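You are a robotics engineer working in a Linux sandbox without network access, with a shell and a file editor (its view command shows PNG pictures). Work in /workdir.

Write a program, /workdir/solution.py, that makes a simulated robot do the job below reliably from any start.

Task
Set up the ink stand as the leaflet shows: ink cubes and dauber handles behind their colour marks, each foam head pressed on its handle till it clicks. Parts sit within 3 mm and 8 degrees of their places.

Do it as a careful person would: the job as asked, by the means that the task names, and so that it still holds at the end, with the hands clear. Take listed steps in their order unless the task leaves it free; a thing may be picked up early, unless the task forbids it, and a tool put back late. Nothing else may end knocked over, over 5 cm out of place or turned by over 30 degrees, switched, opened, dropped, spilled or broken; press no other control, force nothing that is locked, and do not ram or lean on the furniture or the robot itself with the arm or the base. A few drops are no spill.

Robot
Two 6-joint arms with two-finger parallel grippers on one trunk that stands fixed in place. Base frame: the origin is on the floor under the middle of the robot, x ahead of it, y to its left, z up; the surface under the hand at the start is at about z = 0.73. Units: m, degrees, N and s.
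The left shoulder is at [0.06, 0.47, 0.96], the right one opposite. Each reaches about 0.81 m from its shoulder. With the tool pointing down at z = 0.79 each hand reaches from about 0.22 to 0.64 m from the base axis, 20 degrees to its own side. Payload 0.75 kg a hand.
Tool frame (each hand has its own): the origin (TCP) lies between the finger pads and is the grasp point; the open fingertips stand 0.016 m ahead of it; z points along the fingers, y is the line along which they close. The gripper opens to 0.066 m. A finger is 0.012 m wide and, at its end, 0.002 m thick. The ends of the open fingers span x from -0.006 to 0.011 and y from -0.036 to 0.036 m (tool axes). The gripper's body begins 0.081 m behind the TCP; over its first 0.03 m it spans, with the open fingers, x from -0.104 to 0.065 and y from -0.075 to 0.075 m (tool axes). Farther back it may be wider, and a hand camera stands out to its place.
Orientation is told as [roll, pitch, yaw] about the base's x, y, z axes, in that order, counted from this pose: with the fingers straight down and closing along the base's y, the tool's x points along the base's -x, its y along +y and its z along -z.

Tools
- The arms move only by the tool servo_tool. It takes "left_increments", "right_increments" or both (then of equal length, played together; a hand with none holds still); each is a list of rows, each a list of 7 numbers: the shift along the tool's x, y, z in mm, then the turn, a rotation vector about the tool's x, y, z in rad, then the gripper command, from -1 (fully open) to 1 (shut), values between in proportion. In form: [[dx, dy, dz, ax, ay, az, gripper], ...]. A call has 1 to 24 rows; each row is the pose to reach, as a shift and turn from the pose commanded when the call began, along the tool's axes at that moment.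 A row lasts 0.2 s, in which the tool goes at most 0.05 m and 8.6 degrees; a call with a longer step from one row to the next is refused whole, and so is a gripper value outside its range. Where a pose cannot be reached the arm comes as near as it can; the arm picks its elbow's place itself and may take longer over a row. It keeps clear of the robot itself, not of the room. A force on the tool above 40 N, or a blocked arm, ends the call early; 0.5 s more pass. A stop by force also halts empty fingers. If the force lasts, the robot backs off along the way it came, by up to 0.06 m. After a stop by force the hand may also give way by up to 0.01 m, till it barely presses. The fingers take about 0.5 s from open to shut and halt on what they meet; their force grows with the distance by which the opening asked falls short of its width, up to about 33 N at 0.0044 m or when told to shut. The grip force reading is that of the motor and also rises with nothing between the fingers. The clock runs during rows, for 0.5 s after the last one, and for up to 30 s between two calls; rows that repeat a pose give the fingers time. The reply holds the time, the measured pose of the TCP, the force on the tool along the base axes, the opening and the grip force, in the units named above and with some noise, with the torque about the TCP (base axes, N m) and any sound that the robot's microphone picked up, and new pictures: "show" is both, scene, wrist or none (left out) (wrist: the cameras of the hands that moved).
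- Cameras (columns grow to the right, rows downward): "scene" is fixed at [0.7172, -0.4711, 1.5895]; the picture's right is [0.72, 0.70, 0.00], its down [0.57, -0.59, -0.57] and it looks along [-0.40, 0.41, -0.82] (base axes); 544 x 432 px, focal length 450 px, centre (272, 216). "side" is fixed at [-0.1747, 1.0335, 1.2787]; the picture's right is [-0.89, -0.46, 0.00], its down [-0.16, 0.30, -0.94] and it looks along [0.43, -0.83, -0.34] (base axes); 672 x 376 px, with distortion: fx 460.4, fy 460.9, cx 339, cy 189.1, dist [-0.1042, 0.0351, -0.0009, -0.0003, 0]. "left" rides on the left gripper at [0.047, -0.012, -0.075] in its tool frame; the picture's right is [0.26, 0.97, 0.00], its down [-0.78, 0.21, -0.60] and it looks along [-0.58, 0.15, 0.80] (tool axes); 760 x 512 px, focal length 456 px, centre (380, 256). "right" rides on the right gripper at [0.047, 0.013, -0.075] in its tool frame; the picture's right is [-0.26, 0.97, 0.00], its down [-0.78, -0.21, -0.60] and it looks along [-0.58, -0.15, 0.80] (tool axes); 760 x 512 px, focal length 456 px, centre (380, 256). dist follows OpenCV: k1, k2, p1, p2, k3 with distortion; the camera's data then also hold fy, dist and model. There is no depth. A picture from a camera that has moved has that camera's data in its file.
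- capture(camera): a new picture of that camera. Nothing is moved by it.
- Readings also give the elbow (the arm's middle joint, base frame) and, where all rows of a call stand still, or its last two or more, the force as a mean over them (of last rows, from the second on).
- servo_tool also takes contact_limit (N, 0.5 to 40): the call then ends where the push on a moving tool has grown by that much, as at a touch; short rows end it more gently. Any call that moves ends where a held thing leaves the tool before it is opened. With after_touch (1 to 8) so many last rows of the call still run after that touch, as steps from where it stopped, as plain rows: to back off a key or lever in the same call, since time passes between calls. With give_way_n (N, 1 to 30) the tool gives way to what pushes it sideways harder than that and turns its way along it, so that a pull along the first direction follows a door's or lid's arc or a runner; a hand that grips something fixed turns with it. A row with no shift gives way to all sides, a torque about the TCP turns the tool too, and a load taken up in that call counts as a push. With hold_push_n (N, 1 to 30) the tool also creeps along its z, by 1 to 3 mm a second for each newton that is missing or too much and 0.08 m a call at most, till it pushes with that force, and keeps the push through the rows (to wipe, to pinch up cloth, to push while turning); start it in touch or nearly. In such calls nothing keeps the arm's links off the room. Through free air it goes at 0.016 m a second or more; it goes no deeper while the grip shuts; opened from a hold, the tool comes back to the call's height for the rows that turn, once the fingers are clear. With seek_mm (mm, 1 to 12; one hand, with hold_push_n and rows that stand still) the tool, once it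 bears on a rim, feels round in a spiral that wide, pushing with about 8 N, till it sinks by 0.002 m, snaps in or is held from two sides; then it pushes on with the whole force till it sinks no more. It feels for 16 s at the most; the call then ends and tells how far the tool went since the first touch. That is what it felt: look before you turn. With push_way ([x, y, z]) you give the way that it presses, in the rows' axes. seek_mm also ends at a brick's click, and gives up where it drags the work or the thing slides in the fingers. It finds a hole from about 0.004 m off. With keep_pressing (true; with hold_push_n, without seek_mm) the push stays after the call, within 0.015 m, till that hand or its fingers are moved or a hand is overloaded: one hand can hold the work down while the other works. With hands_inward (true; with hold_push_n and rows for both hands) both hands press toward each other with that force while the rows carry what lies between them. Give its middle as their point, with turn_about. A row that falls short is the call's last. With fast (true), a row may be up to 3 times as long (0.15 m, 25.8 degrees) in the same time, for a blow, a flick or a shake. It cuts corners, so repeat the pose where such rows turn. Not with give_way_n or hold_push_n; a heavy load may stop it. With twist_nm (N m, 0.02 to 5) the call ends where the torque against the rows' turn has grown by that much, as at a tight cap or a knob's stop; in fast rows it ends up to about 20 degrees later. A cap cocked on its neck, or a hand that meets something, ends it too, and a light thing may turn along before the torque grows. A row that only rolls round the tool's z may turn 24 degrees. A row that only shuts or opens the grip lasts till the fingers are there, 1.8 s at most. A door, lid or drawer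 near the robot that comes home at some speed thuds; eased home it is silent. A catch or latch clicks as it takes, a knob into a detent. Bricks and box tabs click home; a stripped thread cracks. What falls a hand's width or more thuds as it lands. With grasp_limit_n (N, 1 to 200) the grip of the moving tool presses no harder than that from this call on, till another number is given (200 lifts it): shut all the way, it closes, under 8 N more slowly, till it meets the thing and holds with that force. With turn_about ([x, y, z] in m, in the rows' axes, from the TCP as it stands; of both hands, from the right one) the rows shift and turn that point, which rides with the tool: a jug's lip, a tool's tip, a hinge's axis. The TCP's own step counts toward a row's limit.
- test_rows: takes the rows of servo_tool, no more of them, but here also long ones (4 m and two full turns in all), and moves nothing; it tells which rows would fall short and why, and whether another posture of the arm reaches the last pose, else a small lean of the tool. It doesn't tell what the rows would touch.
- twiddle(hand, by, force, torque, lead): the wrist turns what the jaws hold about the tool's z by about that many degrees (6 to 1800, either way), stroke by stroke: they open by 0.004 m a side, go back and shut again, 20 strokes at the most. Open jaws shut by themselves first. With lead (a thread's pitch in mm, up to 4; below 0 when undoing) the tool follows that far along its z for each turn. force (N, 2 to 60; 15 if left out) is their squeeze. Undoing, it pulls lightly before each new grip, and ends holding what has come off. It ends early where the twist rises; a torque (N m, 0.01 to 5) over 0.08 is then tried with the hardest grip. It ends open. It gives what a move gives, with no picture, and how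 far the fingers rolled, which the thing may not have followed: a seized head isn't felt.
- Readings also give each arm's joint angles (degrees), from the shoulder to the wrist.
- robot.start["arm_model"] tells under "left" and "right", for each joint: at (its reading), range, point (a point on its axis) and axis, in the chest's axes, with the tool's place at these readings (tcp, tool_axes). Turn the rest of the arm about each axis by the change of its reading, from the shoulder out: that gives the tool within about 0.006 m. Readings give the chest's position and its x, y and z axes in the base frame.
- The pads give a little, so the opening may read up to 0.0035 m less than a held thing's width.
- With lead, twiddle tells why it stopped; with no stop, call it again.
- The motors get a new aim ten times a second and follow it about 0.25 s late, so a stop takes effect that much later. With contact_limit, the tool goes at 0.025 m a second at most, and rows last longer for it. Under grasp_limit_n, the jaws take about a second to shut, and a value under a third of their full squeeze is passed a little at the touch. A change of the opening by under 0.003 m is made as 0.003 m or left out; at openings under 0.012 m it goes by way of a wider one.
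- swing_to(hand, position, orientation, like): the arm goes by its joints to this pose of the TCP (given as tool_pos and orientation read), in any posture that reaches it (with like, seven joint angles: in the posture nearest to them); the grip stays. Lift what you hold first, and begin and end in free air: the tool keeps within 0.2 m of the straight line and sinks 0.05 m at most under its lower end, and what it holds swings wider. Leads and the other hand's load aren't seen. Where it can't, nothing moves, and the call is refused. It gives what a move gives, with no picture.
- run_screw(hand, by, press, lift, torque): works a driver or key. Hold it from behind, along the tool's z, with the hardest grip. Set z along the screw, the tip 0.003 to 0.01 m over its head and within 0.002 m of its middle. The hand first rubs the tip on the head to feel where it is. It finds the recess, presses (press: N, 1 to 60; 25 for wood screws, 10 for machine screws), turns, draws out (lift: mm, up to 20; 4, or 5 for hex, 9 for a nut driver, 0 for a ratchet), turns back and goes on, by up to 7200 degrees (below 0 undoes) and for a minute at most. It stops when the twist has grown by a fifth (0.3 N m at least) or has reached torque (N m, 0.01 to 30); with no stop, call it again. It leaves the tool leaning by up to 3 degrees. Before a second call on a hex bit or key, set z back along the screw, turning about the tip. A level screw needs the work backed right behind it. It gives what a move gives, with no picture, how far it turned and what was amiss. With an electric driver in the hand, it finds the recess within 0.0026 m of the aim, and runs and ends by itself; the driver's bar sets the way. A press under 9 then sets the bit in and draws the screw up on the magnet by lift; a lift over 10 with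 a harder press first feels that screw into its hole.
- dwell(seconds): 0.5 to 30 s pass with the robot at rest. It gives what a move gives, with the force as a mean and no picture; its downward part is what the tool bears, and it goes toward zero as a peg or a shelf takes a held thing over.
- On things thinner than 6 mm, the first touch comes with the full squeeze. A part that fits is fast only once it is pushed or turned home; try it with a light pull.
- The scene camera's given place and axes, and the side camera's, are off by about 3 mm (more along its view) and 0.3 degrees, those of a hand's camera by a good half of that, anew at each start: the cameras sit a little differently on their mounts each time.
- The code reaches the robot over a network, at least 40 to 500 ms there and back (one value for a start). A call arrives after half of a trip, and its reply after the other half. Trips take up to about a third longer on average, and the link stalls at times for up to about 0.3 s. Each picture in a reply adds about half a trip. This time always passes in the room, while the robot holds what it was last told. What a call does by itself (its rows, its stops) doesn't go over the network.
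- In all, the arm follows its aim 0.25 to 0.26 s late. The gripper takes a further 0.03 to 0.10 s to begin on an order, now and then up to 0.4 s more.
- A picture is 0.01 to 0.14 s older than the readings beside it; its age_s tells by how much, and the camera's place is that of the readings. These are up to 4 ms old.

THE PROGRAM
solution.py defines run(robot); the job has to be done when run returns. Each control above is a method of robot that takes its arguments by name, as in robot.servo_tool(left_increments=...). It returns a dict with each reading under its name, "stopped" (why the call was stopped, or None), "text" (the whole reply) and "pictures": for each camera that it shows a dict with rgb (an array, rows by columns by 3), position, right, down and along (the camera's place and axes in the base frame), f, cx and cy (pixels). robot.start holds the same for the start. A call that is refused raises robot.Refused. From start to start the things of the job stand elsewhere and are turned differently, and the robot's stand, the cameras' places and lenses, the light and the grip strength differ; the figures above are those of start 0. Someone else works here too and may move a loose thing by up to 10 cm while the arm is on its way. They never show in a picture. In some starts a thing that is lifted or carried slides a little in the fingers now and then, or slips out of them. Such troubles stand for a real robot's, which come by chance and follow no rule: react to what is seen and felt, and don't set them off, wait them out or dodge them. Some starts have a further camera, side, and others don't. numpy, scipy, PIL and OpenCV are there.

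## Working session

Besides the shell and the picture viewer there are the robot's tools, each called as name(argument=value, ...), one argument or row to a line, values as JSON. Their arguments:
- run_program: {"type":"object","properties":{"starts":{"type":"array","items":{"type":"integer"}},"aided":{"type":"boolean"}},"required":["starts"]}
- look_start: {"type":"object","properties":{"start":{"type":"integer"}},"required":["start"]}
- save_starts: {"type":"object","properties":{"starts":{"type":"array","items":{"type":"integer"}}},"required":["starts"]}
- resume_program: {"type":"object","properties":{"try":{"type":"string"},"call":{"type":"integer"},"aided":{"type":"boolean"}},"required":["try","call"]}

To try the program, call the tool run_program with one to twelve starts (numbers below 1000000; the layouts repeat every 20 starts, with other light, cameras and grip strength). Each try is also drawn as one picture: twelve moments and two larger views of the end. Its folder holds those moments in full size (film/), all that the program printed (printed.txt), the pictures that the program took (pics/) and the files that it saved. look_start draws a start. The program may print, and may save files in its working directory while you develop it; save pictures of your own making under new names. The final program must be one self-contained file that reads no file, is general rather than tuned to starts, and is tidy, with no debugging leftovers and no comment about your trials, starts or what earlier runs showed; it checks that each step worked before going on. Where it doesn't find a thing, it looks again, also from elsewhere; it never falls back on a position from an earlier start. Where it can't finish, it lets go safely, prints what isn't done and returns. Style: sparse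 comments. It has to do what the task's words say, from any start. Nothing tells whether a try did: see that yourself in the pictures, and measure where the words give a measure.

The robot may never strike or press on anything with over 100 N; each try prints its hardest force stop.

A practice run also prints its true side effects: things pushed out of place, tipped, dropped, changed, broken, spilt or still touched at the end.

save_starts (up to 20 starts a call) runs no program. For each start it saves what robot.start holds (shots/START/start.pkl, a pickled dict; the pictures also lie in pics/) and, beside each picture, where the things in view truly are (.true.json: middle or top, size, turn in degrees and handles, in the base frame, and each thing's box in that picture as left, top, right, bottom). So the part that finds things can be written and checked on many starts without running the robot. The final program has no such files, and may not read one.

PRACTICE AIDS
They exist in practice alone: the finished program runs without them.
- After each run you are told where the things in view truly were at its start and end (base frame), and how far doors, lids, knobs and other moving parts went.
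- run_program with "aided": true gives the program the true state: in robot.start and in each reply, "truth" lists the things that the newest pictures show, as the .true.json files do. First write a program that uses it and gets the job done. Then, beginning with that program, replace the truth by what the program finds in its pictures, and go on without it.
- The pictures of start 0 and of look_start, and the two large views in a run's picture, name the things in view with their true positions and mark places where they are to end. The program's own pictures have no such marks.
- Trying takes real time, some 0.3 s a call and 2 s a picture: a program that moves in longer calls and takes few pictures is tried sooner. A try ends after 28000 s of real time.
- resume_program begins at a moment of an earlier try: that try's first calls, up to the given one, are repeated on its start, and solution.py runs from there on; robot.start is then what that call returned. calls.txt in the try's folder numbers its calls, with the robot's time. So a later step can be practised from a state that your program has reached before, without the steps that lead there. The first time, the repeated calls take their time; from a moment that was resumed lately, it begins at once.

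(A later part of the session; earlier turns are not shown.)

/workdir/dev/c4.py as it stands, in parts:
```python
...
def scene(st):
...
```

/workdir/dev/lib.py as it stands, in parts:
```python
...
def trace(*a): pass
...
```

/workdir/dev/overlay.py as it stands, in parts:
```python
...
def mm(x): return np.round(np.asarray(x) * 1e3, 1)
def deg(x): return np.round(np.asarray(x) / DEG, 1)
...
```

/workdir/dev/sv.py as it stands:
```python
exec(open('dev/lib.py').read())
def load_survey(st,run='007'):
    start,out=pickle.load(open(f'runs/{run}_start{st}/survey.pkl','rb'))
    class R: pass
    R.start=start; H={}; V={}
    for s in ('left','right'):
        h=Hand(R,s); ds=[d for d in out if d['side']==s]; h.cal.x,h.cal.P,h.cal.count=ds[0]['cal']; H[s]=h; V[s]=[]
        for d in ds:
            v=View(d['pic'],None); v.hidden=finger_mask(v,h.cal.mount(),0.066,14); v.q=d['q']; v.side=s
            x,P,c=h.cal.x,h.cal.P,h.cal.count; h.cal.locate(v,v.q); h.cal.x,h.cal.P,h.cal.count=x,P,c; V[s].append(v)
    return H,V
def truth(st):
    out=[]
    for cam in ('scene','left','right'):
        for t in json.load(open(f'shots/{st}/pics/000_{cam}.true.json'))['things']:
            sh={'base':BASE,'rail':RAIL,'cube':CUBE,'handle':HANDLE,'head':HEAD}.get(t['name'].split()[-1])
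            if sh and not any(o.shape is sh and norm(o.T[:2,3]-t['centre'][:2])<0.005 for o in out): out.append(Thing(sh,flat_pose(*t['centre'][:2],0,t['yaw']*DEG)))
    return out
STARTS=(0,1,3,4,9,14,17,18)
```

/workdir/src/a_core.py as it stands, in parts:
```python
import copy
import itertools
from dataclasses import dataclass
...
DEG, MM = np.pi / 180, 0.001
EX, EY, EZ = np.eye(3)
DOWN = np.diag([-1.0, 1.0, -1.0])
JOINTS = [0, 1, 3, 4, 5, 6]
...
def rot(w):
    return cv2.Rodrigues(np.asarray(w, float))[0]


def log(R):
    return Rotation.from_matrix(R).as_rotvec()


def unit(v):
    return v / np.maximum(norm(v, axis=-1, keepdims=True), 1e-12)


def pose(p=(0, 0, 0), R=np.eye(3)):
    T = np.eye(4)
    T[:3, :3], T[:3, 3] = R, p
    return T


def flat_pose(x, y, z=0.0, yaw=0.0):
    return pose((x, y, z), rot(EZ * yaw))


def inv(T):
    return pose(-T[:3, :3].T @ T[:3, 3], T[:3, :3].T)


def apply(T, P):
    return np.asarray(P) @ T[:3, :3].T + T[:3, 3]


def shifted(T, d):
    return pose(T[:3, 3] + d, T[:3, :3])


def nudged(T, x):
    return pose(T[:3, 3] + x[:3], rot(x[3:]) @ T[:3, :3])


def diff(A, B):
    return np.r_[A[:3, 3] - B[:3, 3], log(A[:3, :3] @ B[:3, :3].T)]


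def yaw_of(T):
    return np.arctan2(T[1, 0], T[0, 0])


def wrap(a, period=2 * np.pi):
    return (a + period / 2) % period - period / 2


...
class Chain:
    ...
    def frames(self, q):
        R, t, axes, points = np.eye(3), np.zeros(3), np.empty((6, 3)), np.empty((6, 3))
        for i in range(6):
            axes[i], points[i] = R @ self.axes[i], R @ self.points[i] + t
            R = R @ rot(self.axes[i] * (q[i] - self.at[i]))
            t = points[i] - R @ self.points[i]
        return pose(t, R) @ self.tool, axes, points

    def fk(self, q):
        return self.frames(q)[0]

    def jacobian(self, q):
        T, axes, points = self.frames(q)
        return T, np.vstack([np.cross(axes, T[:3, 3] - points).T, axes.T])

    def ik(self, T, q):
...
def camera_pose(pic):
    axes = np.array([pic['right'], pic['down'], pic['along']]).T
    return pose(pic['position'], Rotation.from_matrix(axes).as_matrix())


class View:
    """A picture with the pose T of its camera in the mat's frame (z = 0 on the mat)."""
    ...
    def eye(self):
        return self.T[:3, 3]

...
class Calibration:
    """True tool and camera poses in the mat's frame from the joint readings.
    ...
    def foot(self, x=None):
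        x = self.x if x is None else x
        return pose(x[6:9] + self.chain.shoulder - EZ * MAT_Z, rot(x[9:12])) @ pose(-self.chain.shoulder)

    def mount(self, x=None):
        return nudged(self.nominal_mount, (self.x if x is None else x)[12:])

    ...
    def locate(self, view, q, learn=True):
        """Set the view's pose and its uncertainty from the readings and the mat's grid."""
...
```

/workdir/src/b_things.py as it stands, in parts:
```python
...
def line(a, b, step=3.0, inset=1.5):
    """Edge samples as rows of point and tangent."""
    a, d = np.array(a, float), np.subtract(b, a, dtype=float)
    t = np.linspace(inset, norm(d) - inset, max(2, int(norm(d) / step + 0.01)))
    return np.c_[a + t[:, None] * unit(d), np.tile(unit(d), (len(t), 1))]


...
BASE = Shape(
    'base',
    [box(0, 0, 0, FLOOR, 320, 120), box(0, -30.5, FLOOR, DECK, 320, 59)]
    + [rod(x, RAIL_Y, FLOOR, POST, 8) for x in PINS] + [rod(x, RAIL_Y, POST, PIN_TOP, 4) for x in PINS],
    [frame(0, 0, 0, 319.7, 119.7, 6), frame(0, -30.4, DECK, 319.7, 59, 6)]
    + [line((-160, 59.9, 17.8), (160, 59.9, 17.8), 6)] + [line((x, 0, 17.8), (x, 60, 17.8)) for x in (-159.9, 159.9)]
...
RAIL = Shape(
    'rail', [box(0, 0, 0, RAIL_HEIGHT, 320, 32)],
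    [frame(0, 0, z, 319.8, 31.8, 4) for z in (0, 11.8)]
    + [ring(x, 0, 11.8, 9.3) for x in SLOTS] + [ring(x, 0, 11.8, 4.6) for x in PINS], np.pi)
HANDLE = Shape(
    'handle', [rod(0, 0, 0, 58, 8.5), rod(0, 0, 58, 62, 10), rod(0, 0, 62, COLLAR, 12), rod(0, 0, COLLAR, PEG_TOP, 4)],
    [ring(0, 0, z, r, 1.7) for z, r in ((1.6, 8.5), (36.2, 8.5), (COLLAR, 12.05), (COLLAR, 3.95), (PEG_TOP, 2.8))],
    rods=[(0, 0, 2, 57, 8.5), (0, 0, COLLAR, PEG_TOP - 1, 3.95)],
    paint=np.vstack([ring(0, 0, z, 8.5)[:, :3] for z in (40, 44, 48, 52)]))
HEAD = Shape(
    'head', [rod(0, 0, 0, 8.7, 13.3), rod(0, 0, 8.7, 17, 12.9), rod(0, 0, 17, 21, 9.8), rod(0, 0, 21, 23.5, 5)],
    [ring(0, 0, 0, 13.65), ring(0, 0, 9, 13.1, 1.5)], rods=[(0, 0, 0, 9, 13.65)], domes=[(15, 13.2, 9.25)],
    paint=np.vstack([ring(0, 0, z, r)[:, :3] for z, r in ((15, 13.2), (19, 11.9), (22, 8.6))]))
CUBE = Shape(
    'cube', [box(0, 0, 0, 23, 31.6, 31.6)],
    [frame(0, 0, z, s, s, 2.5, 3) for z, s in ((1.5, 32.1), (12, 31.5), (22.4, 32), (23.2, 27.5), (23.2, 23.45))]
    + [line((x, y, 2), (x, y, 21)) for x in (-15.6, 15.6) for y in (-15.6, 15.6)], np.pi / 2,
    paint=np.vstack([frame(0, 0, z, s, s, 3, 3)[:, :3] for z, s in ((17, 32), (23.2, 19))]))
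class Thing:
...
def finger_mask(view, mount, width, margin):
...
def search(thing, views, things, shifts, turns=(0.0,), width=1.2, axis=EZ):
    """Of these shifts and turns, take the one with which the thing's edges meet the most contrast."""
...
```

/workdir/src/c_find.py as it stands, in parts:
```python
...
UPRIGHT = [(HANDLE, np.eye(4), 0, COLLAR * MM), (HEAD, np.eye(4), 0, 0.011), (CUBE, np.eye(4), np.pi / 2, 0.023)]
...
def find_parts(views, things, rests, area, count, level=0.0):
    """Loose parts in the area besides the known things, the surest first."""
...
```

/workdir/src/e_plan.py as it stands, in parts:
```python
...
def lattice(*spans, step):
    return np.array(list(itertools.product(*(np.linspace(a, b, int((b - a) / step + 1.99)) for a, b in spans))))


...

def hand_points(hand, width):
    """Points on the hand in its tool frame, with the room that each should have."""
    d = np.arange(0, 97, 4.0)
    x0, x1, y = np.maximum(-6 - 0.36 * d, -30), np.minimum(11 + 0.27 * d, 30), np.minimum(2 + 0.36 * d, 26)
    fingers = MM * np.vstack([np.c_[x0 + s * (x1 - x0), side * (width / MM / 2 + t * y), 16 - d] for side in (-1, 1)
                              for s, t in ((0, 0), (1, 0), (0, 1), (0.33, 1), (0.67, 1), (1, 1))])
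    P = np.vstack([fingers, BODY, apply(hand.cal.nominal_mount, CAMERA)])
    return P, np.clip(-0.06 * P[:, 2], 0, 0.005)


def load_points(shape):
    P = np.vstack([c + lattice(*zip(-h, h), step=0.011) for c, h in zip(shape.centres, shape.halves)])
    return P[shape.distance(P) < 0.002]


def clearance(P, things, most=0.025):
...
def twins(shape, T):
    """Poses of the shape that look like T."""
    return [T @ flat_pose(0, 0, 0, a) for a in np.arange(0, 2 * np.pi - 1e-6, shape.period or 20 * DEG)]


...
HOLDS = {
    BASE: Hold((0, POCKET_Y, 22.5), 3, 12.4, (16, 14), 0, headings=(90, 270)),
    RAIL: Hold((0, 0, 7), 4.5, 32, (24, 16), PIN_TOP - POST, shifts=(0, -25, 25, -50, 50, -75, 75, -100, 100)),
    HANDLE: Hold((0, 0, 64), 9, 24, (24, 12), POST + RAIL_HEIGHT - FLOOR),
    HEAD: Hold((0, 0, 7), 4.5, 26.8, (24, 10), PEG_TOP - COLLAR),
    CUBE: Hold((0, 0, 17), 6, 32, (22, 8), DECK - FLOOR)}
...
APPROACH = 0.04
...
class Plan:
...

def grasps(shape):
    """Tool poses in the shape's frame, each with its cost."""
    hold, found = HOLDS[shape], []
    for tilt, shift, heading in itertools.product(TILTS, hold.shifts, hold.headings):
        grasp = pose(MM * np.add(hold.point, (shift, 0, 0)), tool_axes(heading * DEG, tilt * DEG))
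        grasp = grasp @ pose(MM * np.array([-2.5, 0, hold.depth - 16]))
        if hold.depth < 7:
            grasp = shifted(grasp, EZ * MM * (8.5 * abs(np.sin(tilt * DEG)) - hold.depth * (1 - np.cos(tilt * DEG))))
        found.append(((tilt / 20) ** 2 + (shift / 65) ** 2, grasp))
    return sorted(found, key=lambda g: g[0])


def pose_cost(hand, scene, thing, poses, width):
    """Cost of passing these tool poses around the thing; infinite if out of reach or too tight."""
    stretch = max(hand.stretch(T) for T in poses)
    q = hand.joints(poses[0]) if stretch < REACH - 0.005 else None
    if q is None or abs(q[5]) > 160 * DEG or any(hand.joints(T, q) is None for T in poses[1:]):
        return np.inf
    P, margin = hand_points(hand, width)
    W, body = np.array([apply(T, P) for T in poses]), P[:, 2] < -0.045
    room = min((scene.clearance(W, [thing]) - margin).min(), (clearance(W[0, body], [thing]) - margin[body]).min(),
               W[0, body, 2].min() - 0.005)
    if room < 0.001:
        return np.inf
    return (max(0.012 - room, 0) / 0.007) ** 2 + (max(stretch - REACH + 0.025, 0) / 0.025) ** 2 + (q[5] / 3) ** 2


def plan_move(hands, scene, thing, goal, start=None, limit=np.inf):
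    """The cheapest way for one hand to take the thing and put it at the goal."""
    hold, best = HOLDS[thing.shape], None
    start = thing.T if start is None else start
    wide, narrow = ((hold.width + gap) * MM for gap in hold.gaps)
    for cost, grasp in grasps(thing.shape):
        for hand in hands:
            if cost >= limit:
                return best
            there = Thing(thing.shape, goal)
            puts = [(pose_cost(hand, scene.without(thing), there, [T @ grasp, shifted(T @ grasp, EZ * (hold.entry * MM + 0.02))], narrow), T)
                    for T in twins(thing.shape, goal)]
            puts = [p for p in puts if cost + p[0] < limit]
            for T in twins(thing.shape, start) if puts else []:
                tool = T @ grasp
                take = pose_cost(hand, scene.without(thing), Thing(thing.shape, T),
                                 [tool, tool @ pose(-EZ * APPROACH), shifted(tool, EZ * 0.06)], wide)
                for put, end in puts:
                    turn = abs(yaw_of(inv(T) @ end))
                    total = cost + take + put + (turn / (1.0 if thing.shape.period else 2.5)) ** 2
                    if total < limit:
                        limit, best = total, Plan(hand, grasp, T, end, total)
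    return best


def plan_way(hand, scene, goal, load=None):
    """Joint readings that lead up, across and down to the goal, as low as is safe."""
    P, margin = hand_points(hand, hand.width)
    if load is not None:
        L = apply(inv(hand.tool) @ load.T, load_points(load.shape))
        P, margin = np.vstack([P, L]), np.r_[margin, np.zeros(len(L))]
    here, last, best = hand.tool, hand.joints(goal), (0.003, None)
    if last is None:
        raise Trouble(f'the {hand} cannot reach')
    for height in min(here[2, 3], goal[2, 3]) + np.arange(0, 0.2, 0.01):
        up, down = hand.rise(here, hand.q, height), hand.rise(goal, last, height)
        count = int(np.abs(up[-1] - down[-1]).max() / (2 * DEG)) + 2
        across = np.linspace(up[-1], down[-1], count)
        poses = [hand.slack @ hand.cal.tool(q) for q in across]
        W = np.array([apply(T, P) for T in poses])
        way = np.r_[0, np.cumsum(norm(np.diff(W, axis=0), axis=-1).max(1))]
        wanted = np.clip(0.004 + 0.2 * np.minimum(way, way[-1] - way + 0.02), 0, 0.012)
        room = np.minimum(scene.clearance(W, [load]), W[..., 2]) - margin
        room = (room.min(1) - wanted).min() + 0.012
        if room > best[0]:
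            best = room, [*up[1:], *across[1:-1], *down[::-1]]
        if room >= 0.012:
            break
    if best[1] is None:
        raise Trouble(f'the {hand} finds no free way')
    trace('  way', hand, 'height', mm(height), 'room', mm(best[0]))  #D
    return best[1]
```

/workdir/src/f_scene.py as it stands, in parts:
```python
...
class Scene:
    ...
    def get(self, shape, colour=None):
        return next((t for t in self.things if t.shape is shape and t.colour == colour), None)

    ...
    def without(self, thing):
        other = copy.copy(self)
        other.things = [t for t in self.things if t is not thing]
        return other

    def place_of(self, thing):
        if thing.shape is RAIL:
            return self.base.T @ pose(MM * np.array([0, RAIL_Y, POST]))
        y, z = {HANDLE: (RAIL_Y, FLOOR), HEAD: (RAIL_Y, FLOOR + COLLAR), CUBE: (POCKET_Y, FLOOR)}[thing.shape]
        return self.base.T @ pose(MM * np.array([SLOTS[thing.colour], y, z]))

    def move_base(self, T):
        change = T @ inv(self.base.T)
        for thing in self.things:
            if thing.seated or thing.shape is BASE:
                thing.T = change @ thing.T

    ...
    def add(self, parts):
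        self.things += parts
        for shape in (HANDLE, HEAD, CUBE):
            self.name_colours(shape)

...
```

```bash
cd /workdir && cat > src/d_hand.py <<'EOF'


# ---------------------------------------------------------------- one arm

OPEN, REACH = 0.066, 0.603


class Trouble(Exception):
    """A step did not work out."""


class Stopped(Trouble):
    """The robot ended a move early."""


def tool_axes(heading, tilt):
    """Fingers down, leant by tilt toward the heading; the camera is on the other side."""
    return rot(EZ * heading) @ rot(-EY * tilt) @ DOWN


class Hand:
    """Moves the true tool pose in the mat's frame, making up for the joints' sag and friction."""
    SAG = np.array([0, 2.45, 1.7, 8, 3, 0]) * DEG  # per metre of lever
    FRICTION = np.array([[0.12, 0.03, 0.1, 0.1, 0.17, 0.2], [0, 1.6, 1.25, 0, 0, 0]]) * DEG
    STIFFNESS = np.array([230, 230, 230, 100, 230, 230])

    def __init__(self, robot, side):
        self.robot, self.side, self.sign = robot, side, 1 if side == 'left' else -1
        self.chain, self.clicked = Chain(robot.start, side), False
        self.read(robot.start)
        self.aim, self.bias, self.grip, self.slack = self.q, np.zeros(6), -1.0, np.eye(4)
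        self.cal = Calibration(self.chain, inv(self.chain.fk(self.q)) @ camera_pose(robot.start['pictures'][side]))
        self.view = self.develop(robot.start)
        # Rows count from the commanded pose, so command one that is known.
        here = {key: list(robot.start[f'{side}_{name}']) for key, name in
                (('position', 'tool_pos'), ('orientation', 'orientation'), ('like', 'joint angles'))}
        with contextlib.suppress(robot.Refused):
            self.read(robot.swing_to(hand=side, **here))

    def __str__(self):
        return f'{self.side} hand'

    def read(self, reply):
        R = Rotation.from_euler('xyz', reply[self.side + '_orientation'], degrees=True).as_matrix() @ DOWN
        q = np.radians(reply[self.side + '_joint angles'])[JOINTS]
        exact = self.chain.ik(pose(reply[self.side + '_tool_pos'], R), q)
        self.q, self.width, self.reply = q if exact is None else exact, reply[self.side + '_width'], reply
        self.clicked |= bool(re.search(r'heard:.*(snap|click)', reply.get('text', '')))

    @property
    def tool(self):
        return self.slack @ self.cal.tool(self.q)

    @property
    def shoulder(self):
        return apply(self.cal.foot(), self.chain.shoulder)

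    def stretch(self, T):
        return norm(T[:3, 3] - self.chain.hand_length * T[:3, 2] - self.shoulder)

    def joints(self, T, near=None):
        """Joint readings at which the tool is at T, or None if that is out of easy reach."""
        if not 0.17 < self.stretch(T) < REACH:
            return None
        if near is None:
            wrist = T[:3, 3] - self.chain.hand_length * T[:3, 2] - self.shoulder
            swing, heading = np.arctan2(wrist[1], wrist[0]), np.arctan2(-T[0, 1], T[1, 1])
            near = np.array([-self.sign * swing, 30 * DEG, 80 * DEG, 0, 60 * DEG, self.sign * wrap(heading - swing)])
        q = self.cal.joints(inv(self.slack) @ T, near)
        if q is None or (q < self.chain.limits[:, 0] + 4 * DEG).any() or (q > self.chain.limits[:, 1] - 4 * DEG).any():
            return None
        return q if q[4] > 14 * DEG and abs(q[3]) < 80 * DEG else None

    def aim_for(self, q, drive):
        """What to command so that the joints, coming from the side that drive tells, stop at q."""
        T, axes, points = self.chain.frames(q)
        lever = np.cross(axes, apply(T, -0.1 * EZ) - points)[:, 2]
        return q + self.SAG * lever - self.bias + drive * (self.FRICTION[0] + self.FRICTION[1] * np.abs(lever))

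    def play(self, aims, **options):
        """Command these joint angles, one row each."""
        for k in range(0, len(aims), 24):
            back = inv(self.chain.fk(self.aim))
            steps = [back @ self.chain.fk(q) for q in aims[k:k + 24]]
            rows = [[*map(float, np.r_[T[:3, 3] / MM, log(T[:3, :3])]), float(self.grip)] for T in steps]
            try:
                self.read(self.robot.servo_tool(**{self.side + '_increments': rows}, **options))
            except self.robot.Refused as refusal:
                raise Trouble(f'a move of the {self} was refused: {refusal}') from None
            self.aim = self.q if self.reply['stopped'] else aims[k:k + 24][-1]
            if self.reply['stopped']:
                raise Stopped(f'the {self} was stopped: {self.reply["stopped"]}')

    def follow(self, corners, pace=0.035, learn=True):
        """Go through these joint readings in rows of at most the pace (m)."""
        corners = np.array([self.q, *corners])
        poses = [self.chain.fk(q) for q in corners]
        gaps = [diff(b, a) for a, b in zip(poses, poses[1:])]
        gaps = [max(norm(d[:3]), 0.33 * norm(d[3:]), 0.2 * np.abs(b - a).max(), 1e-6)
                for d, a, b in zip(gaps, corners, corners[1:])]
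        way = np.r_[0, np.cumsum(gaps)]
        count = int(np.ceil(way[-1] / pace)) + (way[-1] > 0.012) + (way[-1] > 0.06)
        strides = np.minimum(np.minimum(np.arange(1, count + 1), np.arange(count, 0, -1)), 2)
        marks = way[-1] * np.cumsum(strides) / strides.sum()
        path = np.array([np.interp(marks, way, c) for c in corners.T]).T
        aims, stuck, drive = [], self.q, np.zeros(6)
        for q in path:
            moving = np.abs(q - stuck) > 0.04 * DEG
            drive, stuck = np.where(moving, np.sign(q - stuck), drive), np.where(moving, q, stuck)
            aims.append(self.aim_for(q, drive))
        self.play(self.spaced(aims) + aims[-1:])
        if learn:
            self.bias += 0.3 * np.abs(drive) * np.clip(self.q - path[-1], -0.6 * DEG, 0.6 * DEG)

    def spaced(self, aims):
        out = [self.aim]
        for q in aims:
            d = diff(self.chain.fk(q), self.chain.fk(out[-1]))
            count = int(max(norm(d[:3]) / 0.044, norm(d[3:]) / (7.6 * DEG))) + 1
            out += list(np.linspace(out[-1], q, count + 1)[1:])
        return out[1:]

    def within_reach(self, T):
        while self.stretch(T) > REACH - MM:
            T = shifted(T, MM * unit((self.shoulder - T[:3, 3]) * (1, 1, 0)))
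        return T

    def rise(self, T, q, height):
        """Joint readings from T up to the height, drawing in toward the shoulder at the end of the reach."""
        path = [q]
        for z in np.linspace(T[2, 3], height, max(int(np.ceil((height - T[2, 3]) / 0.015)), 0) + 1)[1:]:
            T = self.within_reach(shifted(T, EZ * (z - T[2, 3])))
            q = self.joints(T, q)
            if q is None:
                break
            path.append(q)
        return path

    def lift(self, by):
        self.follow(self.rise(self.tool, self.q, self.tool[2, 3] + by), 0.02, learn=False)

    def move(self, T, pace=0.02, learn=True):
        """Go to T in a straight line."""
        start, path = self.tool, [self.q]
        d = diff(T, start)
        for t in np.linspace(0, 1, int(norm(d[:3]) / 0.02) + 2)[1:]:
            path.append(self.joints(self.within_reach(nudged(start, t * d)), path[-1]))
            if path[-1] is None or self.stretch(T) > REACH + 0.003:
                raise Trouble(f'the {self} cannot reach')
        self.follow(path[1:], pace, learn)

    def settle(self, T, tolerance, points=np.zeros((1, 3)), tries=4):
        """Go to T till the points (tool frame) are within the tolerance sideways, and thrice that in height."""
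        for _ in range(tries):
            self.move(T)
            trace('  settle', mm((apply(self.tool, points) - apply(T, points)).mean(0)), deg(diff(self.tool, T)[3:]))  #D
            if norm((apply(T, points) - apply(self.tool, points)) * (1, 1, 0.33), axis=1).max() < tolerance:
                return

    def press(self, T, force):
        """Aim beyond T by as much as the soft joints need to push down there with this force."""
        q = self.joints(self.within_reach(T), self.q)
        if q is None:
            raise Trouble(f'the {self} cannot reach')
        aim = self.aim_for(q, 0) - force * self.chain.jacobian(q)[1][2] / self.STIFFNESS
        self.play(self.spaced([(aim + self.aim) / 2, aim]) + [aim])

    def set_width(self, width):
        self.grip = 1 - 2 * np.clip(width, 0, OPEN) / OPEN
        self.play([self.aim] * 3)

    def develop(self, reply):
        view = View(reply['pictures'][self.side], None)
        view.q = self.q
        view.side = self.side  #D
        view.hidden = finger_mask(view, self.cal.mount(), self.width, 14 if self.cal.count < 8 else 11)
        self.cal.locate(view, self.q)
        return view

    def look(self):
        self.play([self.aim], show='wrist')
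        self.view = self.develop(self.reply)
        self.trust(self.view)
        return self.view

    def trust(self, view):
        self.slack = view.T @ inv(self.cal.tool(self.q) @ self.cal.mount())
EOF
sed -i 's/^import copy$/import contextlib\nimport copy/; s/^import itertools$/import itertools\nimport re/' src/a_core.py; head -8 src/a_core.py; grep -n "heard" runs/012_start6/calls.txt | head -3; head -5 runs/012_start6/calls.txt | cut -c1-300
```

```text
import contextlib
import copy
import itertools
import re
from dataclasses import dataclass

import cv2
import numpy as np
1 3.6 s servo_tool
2 5.5 s servo_tool
3 6.4 s servo_tool
4 8.9 s servo_tool
5 9.8 s servo_tool
```

```bash
cd /workdir && ls v; python - <<'EOF'
import cv2,glob,numpy as np
# pictures of run 012 with the most white (leaflet) in them
fs=sorted(glob.glob('/workdir/runs/00[3-7]*/pics/*_left.png')+glob.glob('/workdir/runs/00[3-7]*/pics/*_right.png')+glob.glob('/workdir/runs/012*/pics/*.png'))
sc=[]
for f in fs:
    im=cv2.imread(f)[::4,::4].astype(int); sc.append(((im.min(2)>200)&(np.ptp(im,axis=2)<18)).mean())
o=np.argsort(sc)[::-1][:40]
print([(fs[i][14:],round(sc[i],2)) for i in o[:12]])
ims=[cv2.resize(cv2.imread(fs[i]),(760,512)) for i in o[:4]]
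cv2.imwrite('/workdir/v/a.png',np.vstack([np.hstack(ims[:2]),np.hstack(ims[2:])]))
EOF
```

```text
a.png
b.png
left.png
right.png
s1.png
s17.png
s18.png
s3.png
scene0.png
scene1.png
side0.png
side1.png
[('004_start8/pics/168_right.png', np.float64(0.22)), ('004_start6/pics/011_left.png', np.float64(0.17)), ('004_start8/pics/150_right.png', np.float64(0.17)), ('007_start18/pics/006_left.png', np.float64(0.16)), ('004_start8/pics/172_right.png', np.float64(0.16)), ('004_start8/pics/174_right.png', np.float64(0.15)), ('012_start6/pics/108_left.png', np.float64(0.15)), ('007_start3/pics/033_right.png', np.float64(0.13)), ('004_start8/pics/148_right.png', np.float64(0.13)), ('004_start6/pics/000_left.png', np.float64(0.13)), ('006_start6/pics/000_left.png', np.float64(0.13)), ('012_start6/pics/000_left.png', np.float64(0.13))]
```

View /workdir/v/a.png

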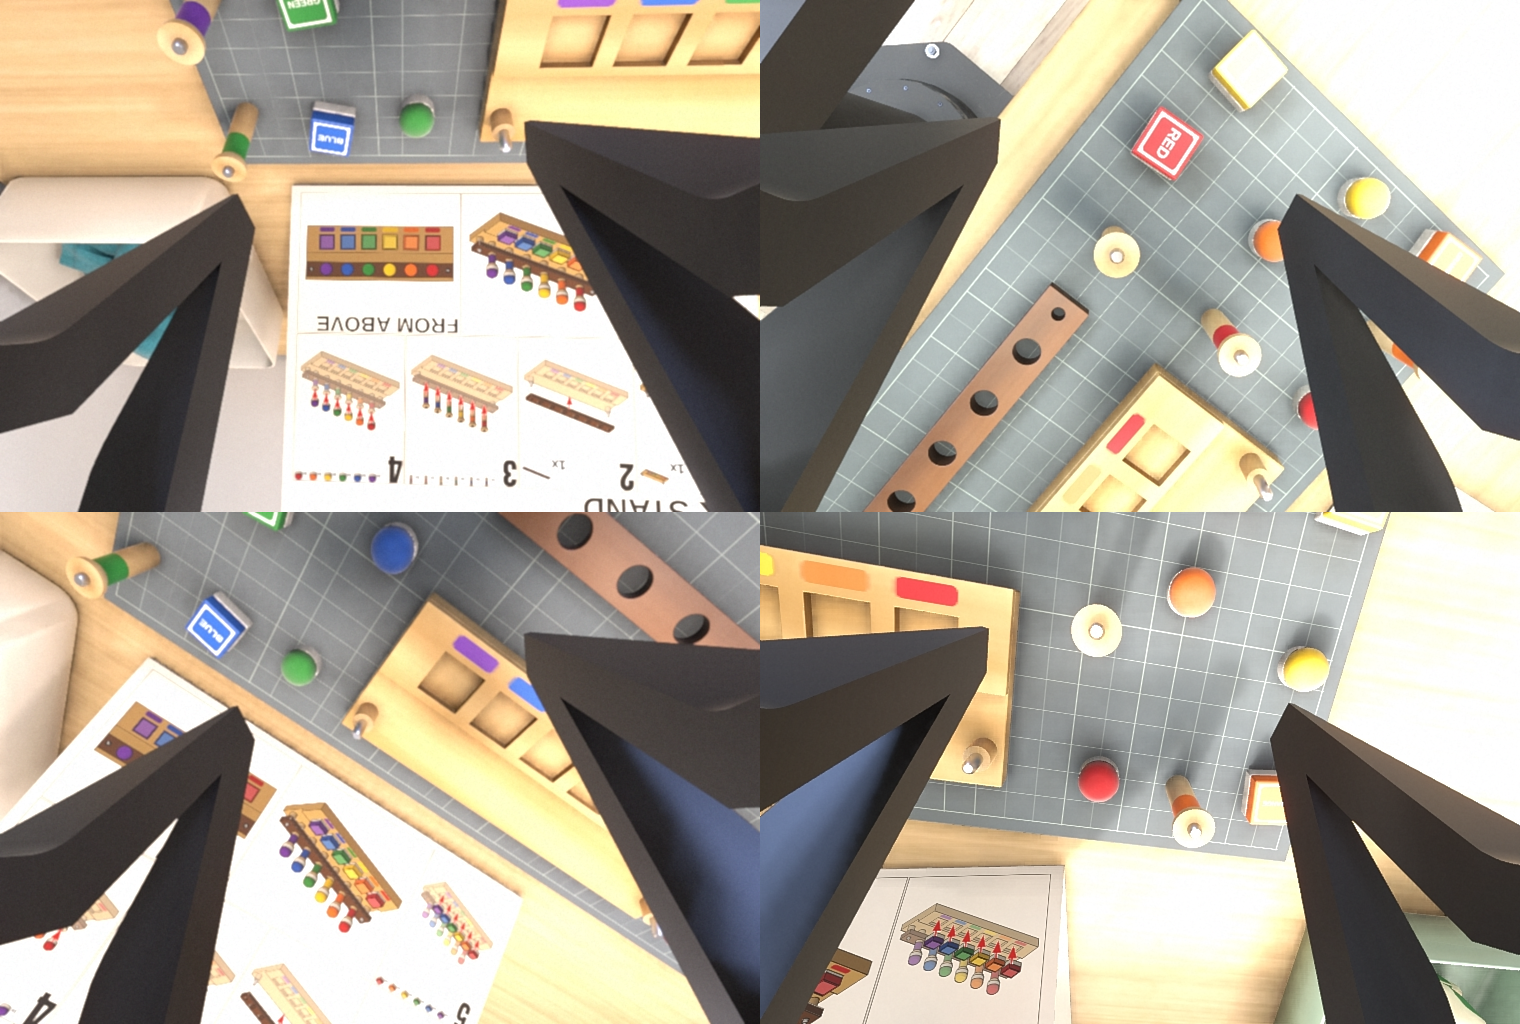

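```bash
cd /workdir && python - <<'EOF'
E='src/e_plan.py'
s=open(E).read()
a=s.index('def plan_move('); b=s.index('def plan_way(')
s=s[:a]+'''def take_cost(hand, scene, thing, grasp, T):
    hold, tool = HOLDS[thing.shape], T @ grasp
    poses = [tool, tool @ pose(-EZ * APPROACH), shifted(tool, EZ * 0.04)]
    return pose_cost(hand, scene.without(thing), Thing(thing.shape, T), poses, (hold.width + hold.gaps[0]) * MM)


def put_cost(hand, scene, thing, grasp, T):
    hold, tool = HOLDS[thing.shape], T @ grasp
    poses = [tool, shifted(tool, EZ * (hold.entry * MM + 0.015))]
    return pose_cost(hand, scene.without(thing), Thing(thing.shape, T), poses, (hold.width + hold.gaps[1]) * MM)


def plan_move(hands, scene, thing, start, goal, limit=np.inf):
    """The cheapest way for one hand to take the thing at the start and put it at the goal."""
    best = None
    for (cost, grasp), hand in itertools.product(grasps(thing.shape), hands):
        if cost >= limit:
            break
        puts = [(put_cost(hand, scene, thing, grasp, T), T) for T in twins(thing.shape, goal)]
        puts = [put for put in puts if cost + put[0] < limit]
        for T in twins(thing.shape, start) if puts else []:
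            take = take_cost(hand, scene, thing, grasp, T)
            for put, end in puts:
                total = cost + take + put + (yaw_of(end @ inv(T)) / (1.0 if thing.shape.period else 2.5)) ** 2
                if total < limit:
                    limit, best = total, Plan(hand, grasp, T, end, total)
    return best


def free_spots(scene, thing, step=0.03):
    """Upright poses on the mat with room all round."""
    (low, high), yaw = scene.bounds, yaw_of(scene.base.T)
    spots = [flat_pose(x, y, 0, yaw + turn) for x, y in lattice(*zip(low + 0.018, high - 0.018), step=step)
             for turn in ((0, 45 * DEG) if thing.shape is CUBE else (0,))]
    W = np.array([apply(T, load_points(thing.shape)) for T in spots])
    inside = ((W[..., :2] > low - 0.003) & (W[..., :2] < high + 0.003)).all((1, 2))
    return list(itertools.compress(spots, inside & (scene.clearance(W, [thing]).min(1) > 0.02)))


def plan_relay(hands, scene, thing, goal, limit):
    """The first of two moves by way of a free spot on the mat."""
    def strain(hand, T):
        return max(hand.stretch(pose(T[:3, 3], DOWN)) - 0.54, 0)

    best, spots = None, free_spots(scene, thing)
    for first, second in itertools.product(hands, repeat=2):
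        ranked = sorted(spots, key=lambda T: strain(first, T) ** 2 + strain(second, T) ** 2
                        + 0.01 * (norm((T - thing.T)[:2, 3]) ** 2 + norm((T - goal)[:2, 3]) ** 2))
        for spot in ranked[:6]:
            plan = plan_move([first], scene, thing, thing.T, spot, limit)
            rest = plan and plan_move([second], scene, thing, spot, goal, limit - plan.cost)
            if rest:
                best, limit = plan, plan.cost + rest.cost
    return best


def plan_put(hand, scene, thing, grasp, goals):
    """Of these goals and their twins, the one that suits this hold best."""
    here = hand.tool @ inv(grasp)
    ends = [T for goal in goals for T in twins(thing.shape, goal)]
    costs = [put_cost(hand, scene, thing, grasp, T) + norm(diff(T, here) * (5, 5, 5, 0.7, 0.7, 0.7)) ** 2 for T in ends]
    return ends[np.argmin(costs)] if ends and min(costs) < np.inf else None


def plan_drag(hands, scene):
    """A short shift of the base, if that makes its places much easier to reach."""
    def effort(T):
        other = copy.copy(scene)
        other.things = [Thing(BASE, T)]
        parts = [Thing(shape, None, colour) for shape in (HEAD, CUBE) for colour in range(6)]
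        other.things += [Thing(HEAD, other.place_of(part)) for part in parts[:6]]
        total = 0
        for part in parts:
            goal, best = other.place_of(part), 20
            clear = other.without(other.things[1 + part.colour]) if part.shape is HEAD else other
            for (cost, grasp), hand in itertools.product(grasps(part.shape), hands):
                if cost < best:
                    best = min(best, cost + min(put_cost(hand, clear, part, grasp, T) for T in twins(part.shape, goal)))
            total += max(best - 2, 0)
        return total

    base, best = scene.base, None
    limit = effort(base.T) - 5
    trace('effort', round(limit + 5, 1))  #D
    for length, way in itertools.product((0.025, 0.042), np.arange(90, 271, 45) * DEG) if limit > 0 else []:
        goal = shifted(base.T, rot(EZ * way) @ EX * length)
        if scene.clearance(apply(goal, load_points(BASE)), [base]).min() > 0.012:
            total = effort(goal) + 50 * length
            plan = total < limit and plan_move(hands, scene, base, base.T, goal)
            trace('  drag', mm(length), deg(way), round(total, 1), plan and round(plan.cost, 1))  #D
            if plan:
                best, limit = plan, total
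    return best


'''+s[b:]
s=s.replace("def load_points(shape):","@functools.cache\ndef load_points(shape):")
s=s.replace("def grasps(shape):","@functools.cache\ndef grasps(shape):")
s=s.replace("""    P, margin = hand_points(hand, width)
    W, body""","""    P, margin = hand_points(hand, width)
    W, body""")
s=s.replace("def hand_points(hand, width):","@functools.lru_cache\ndef hand_points(hand, width):")
open(E,'w').write(s)
EOF
sed -i 's/^import itertools$/import functools\nimport itertools/' src/a_core.py
cat > dev/q1.py <<'EOF'
# offline planner check from truth-like scenes
exec(open('dev/c4.py').read().split('def edge_map')[0])
def trace(*a): print('     ',*a)
np.set_printoptions(legacy='1.25')
import contextlib
class Refused(Exception): pass
def hd(T): return int(np.arctan2(-T[0,1],T[1,1])/DEG)
def txt(p,shape): return f"{p.hand.side[0]}{p.cost:.1f}/t{np.arcsin(p.grasp[0,2])/DEG:.0f}/{hd(p.start@p.grasp)}>{hd(p.end@p.grasp)}"+(f"/s{p.grasp[0,3]*1e3:.0f}" if shape is RAIL else '')
for st in map(int,sys.argv[1:]):
    V,b,r=scene(st); H,_=load_survey(st); x,y=b.T[:2,3]; H=list(H.values())
    S=Scene(); S.things=[b,r]; S.add(find_parts(V,[b,r],UPRIGHT,((x-0.25,x+0.15),(y-0.46,y+0.46)),22))
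    for t in S.things[2:]:
        if t.colour is None: t.colour=next((k for k in range(6) if S.get(t.shape,k) is None),None)
    c=np.vstack([t.corners[:,:2] for t in S.things]); S.bounds=c.min(0),c.max(0)
    out=[]; t0=time.time()
    d=plan_drag(H,S)
    if d: out.append('drag '+str(mm((d.end-d.start)[:2,3]))+txt(d,BASE)); S.move_base(d.end)
    out.append('%.0fs'%(time.time()-t0))
    for shape,colour in [(RAIL,None)]+list(itertools.product((HANDLE,HEAD,CUBE),range(6))):
        t=S.get(shape,colour)
        if t is None: out.append('missing'); continue
        p=plan_move(H,S,t,t.T,S.place_of(t)); s=''
        if p is None or p.cost>6:
            rl=plan_relay(H,S,t,S.place_of(t),p.cost-2 if p else np.inf)
            if rl: s='['+txt(rl,shape)+'@%d,%d]'%tuple(rl.end[:2,3]*1000); t.T=rl.end; p=plan_move(H,S,t,t.T,S.place_of(t))
        out.append(s+('--' if p is None else txt(p,shape)))
        t.T,t.seated=S.place_of(t),True
    print(st,'%.0fs'%(time.time()-t0),' '.join(out))
EOF
python - <<'EOF'
s=open('/workdir/dev/sv.py').read()
s=s.replace("    class R: pass\n","    class R:\n        class Refused(Exception): pass\n        def swing_to(**k): return R.start\n")
open('/workdir/dev/sv.py','w').write(s)
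EOF
python dev/q1.py 3 1 4 0
```

```text
      effort 0.4
3 22s 1s r0.1/t0/90>94/s2 l3.6/t34/-68>-65 l1.7/t21/-44>-65 l0.6/t15/-46>-45 r0.0/t0/43>54 r0.2/t8/62>74 r1.1/t15/44>74 l3.8/t34/-52>-65 l2.0/t21/-61>-65 l1.1/t15/6>-45 r0.3/t0/56>54 r0.8/t8/53>74 r1.5/t15/98>74 [l1.6/t0/-173>-175@279,-33]r2.8/t0/-175>-175 [l1.5/t0/-173>-175@279,-33]r2.8/t0/-175>-175 [l1.7/t8/-5>4@279,25]r2.8/t0/-175>-175 r3.4/t0/-172>-175 [r1.6/t0/167>-175@279,-33]l2.6/t0/-175>-175 [r1.9/t0/174>-175@279,-33]l2.6/t0/-175>-175
      effort 58.2
        drag 25.0 135.0 26.6 0.7
        drag 25.0 180.0 10.0 0.7
        drag 42.0 180.0 7.0 0.7
1 21s drag [-42.   0.]r0.7/t0/0>0 2s -- l3.2/t34/-48>-50 [l1.2/t21/-37>-50@458,3]r2.3/t30/49>49 r2.8/t30/59>49 r0.7/t15/28>49 r0.3/t8/23>49 r0.2/t8/26>49 l3.5/t34/-36>-50 [l0.0/t0/-44>-50@432,62]r2.6/t26/49>49 [l0.0/t0/-34>-30@432,62]r1.5/t21/49>29 r1.0/t15/59>49 r0.7/t8/88>49 r0.5/t0/39>49 l4.2/t30/6>0 [l0.7/t15/6>0@432,3]r3.2/t21/0>0 [l0.5/t8/-95>-90@432,3]r1.8/t8/0>0 r1.4/t0/7>0 r1.6/t8/-12>0 r1.5/t0/-18>0
      effort 0.3
4 16s 1s r0.3/t0/90>89/s-23 r2.0/t26/54>49 [l0.2/t8/-33>-50@388,-6]r0.9/t15/49>49 r0.6/t15/52>49 r0.2/t8/34>49 r0.1/t0/35>49 r0.1/t0/37>49 l3.0/t30/-33>-50 [l0.0/t0/-52>-50@388,-6]r1.1/t15/49>49 [l0.0/t0/-35>-50@388,-6]r0.6/t8/49>49 r0.6/t0/69>69 r0.3/t0/52>49 r0.3/t0/40>49 l4.2/t30/-24>0 [l0.1/t0/-83>-90@388,-6]r1.7/t8/0>0 [l0.1/t0/-95>-90@388,-6]r1.5/t0/0>0 r1.4/t0/8>0 r1.4/t0/-13>0 r1.4/t0/-5>0
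      effort 0
0 3s 1s r1.4/t15/66>89/s-26 l0.2/t8/-33>-30 l0.7/t15/-40>-70 l1.4/t21/-58>-70 r0.7/t15/20>49 r0.2/t8/35>49 r0.1/t0/33>49 l0.5/t8/-67>-50 l1.0/t15/-33>-70 l2.2/t21/17>-70 r1.0/t15/59>49 r0.5/t8/51>49 r0.3/t0/39>49 l1.4/t0/6>0 l1.6/t0/6>0 l1.9/t8/-5>0 r1.6/t0/8>0 r1.7/t8/-13>0 r1.4/t0/-5>0
```

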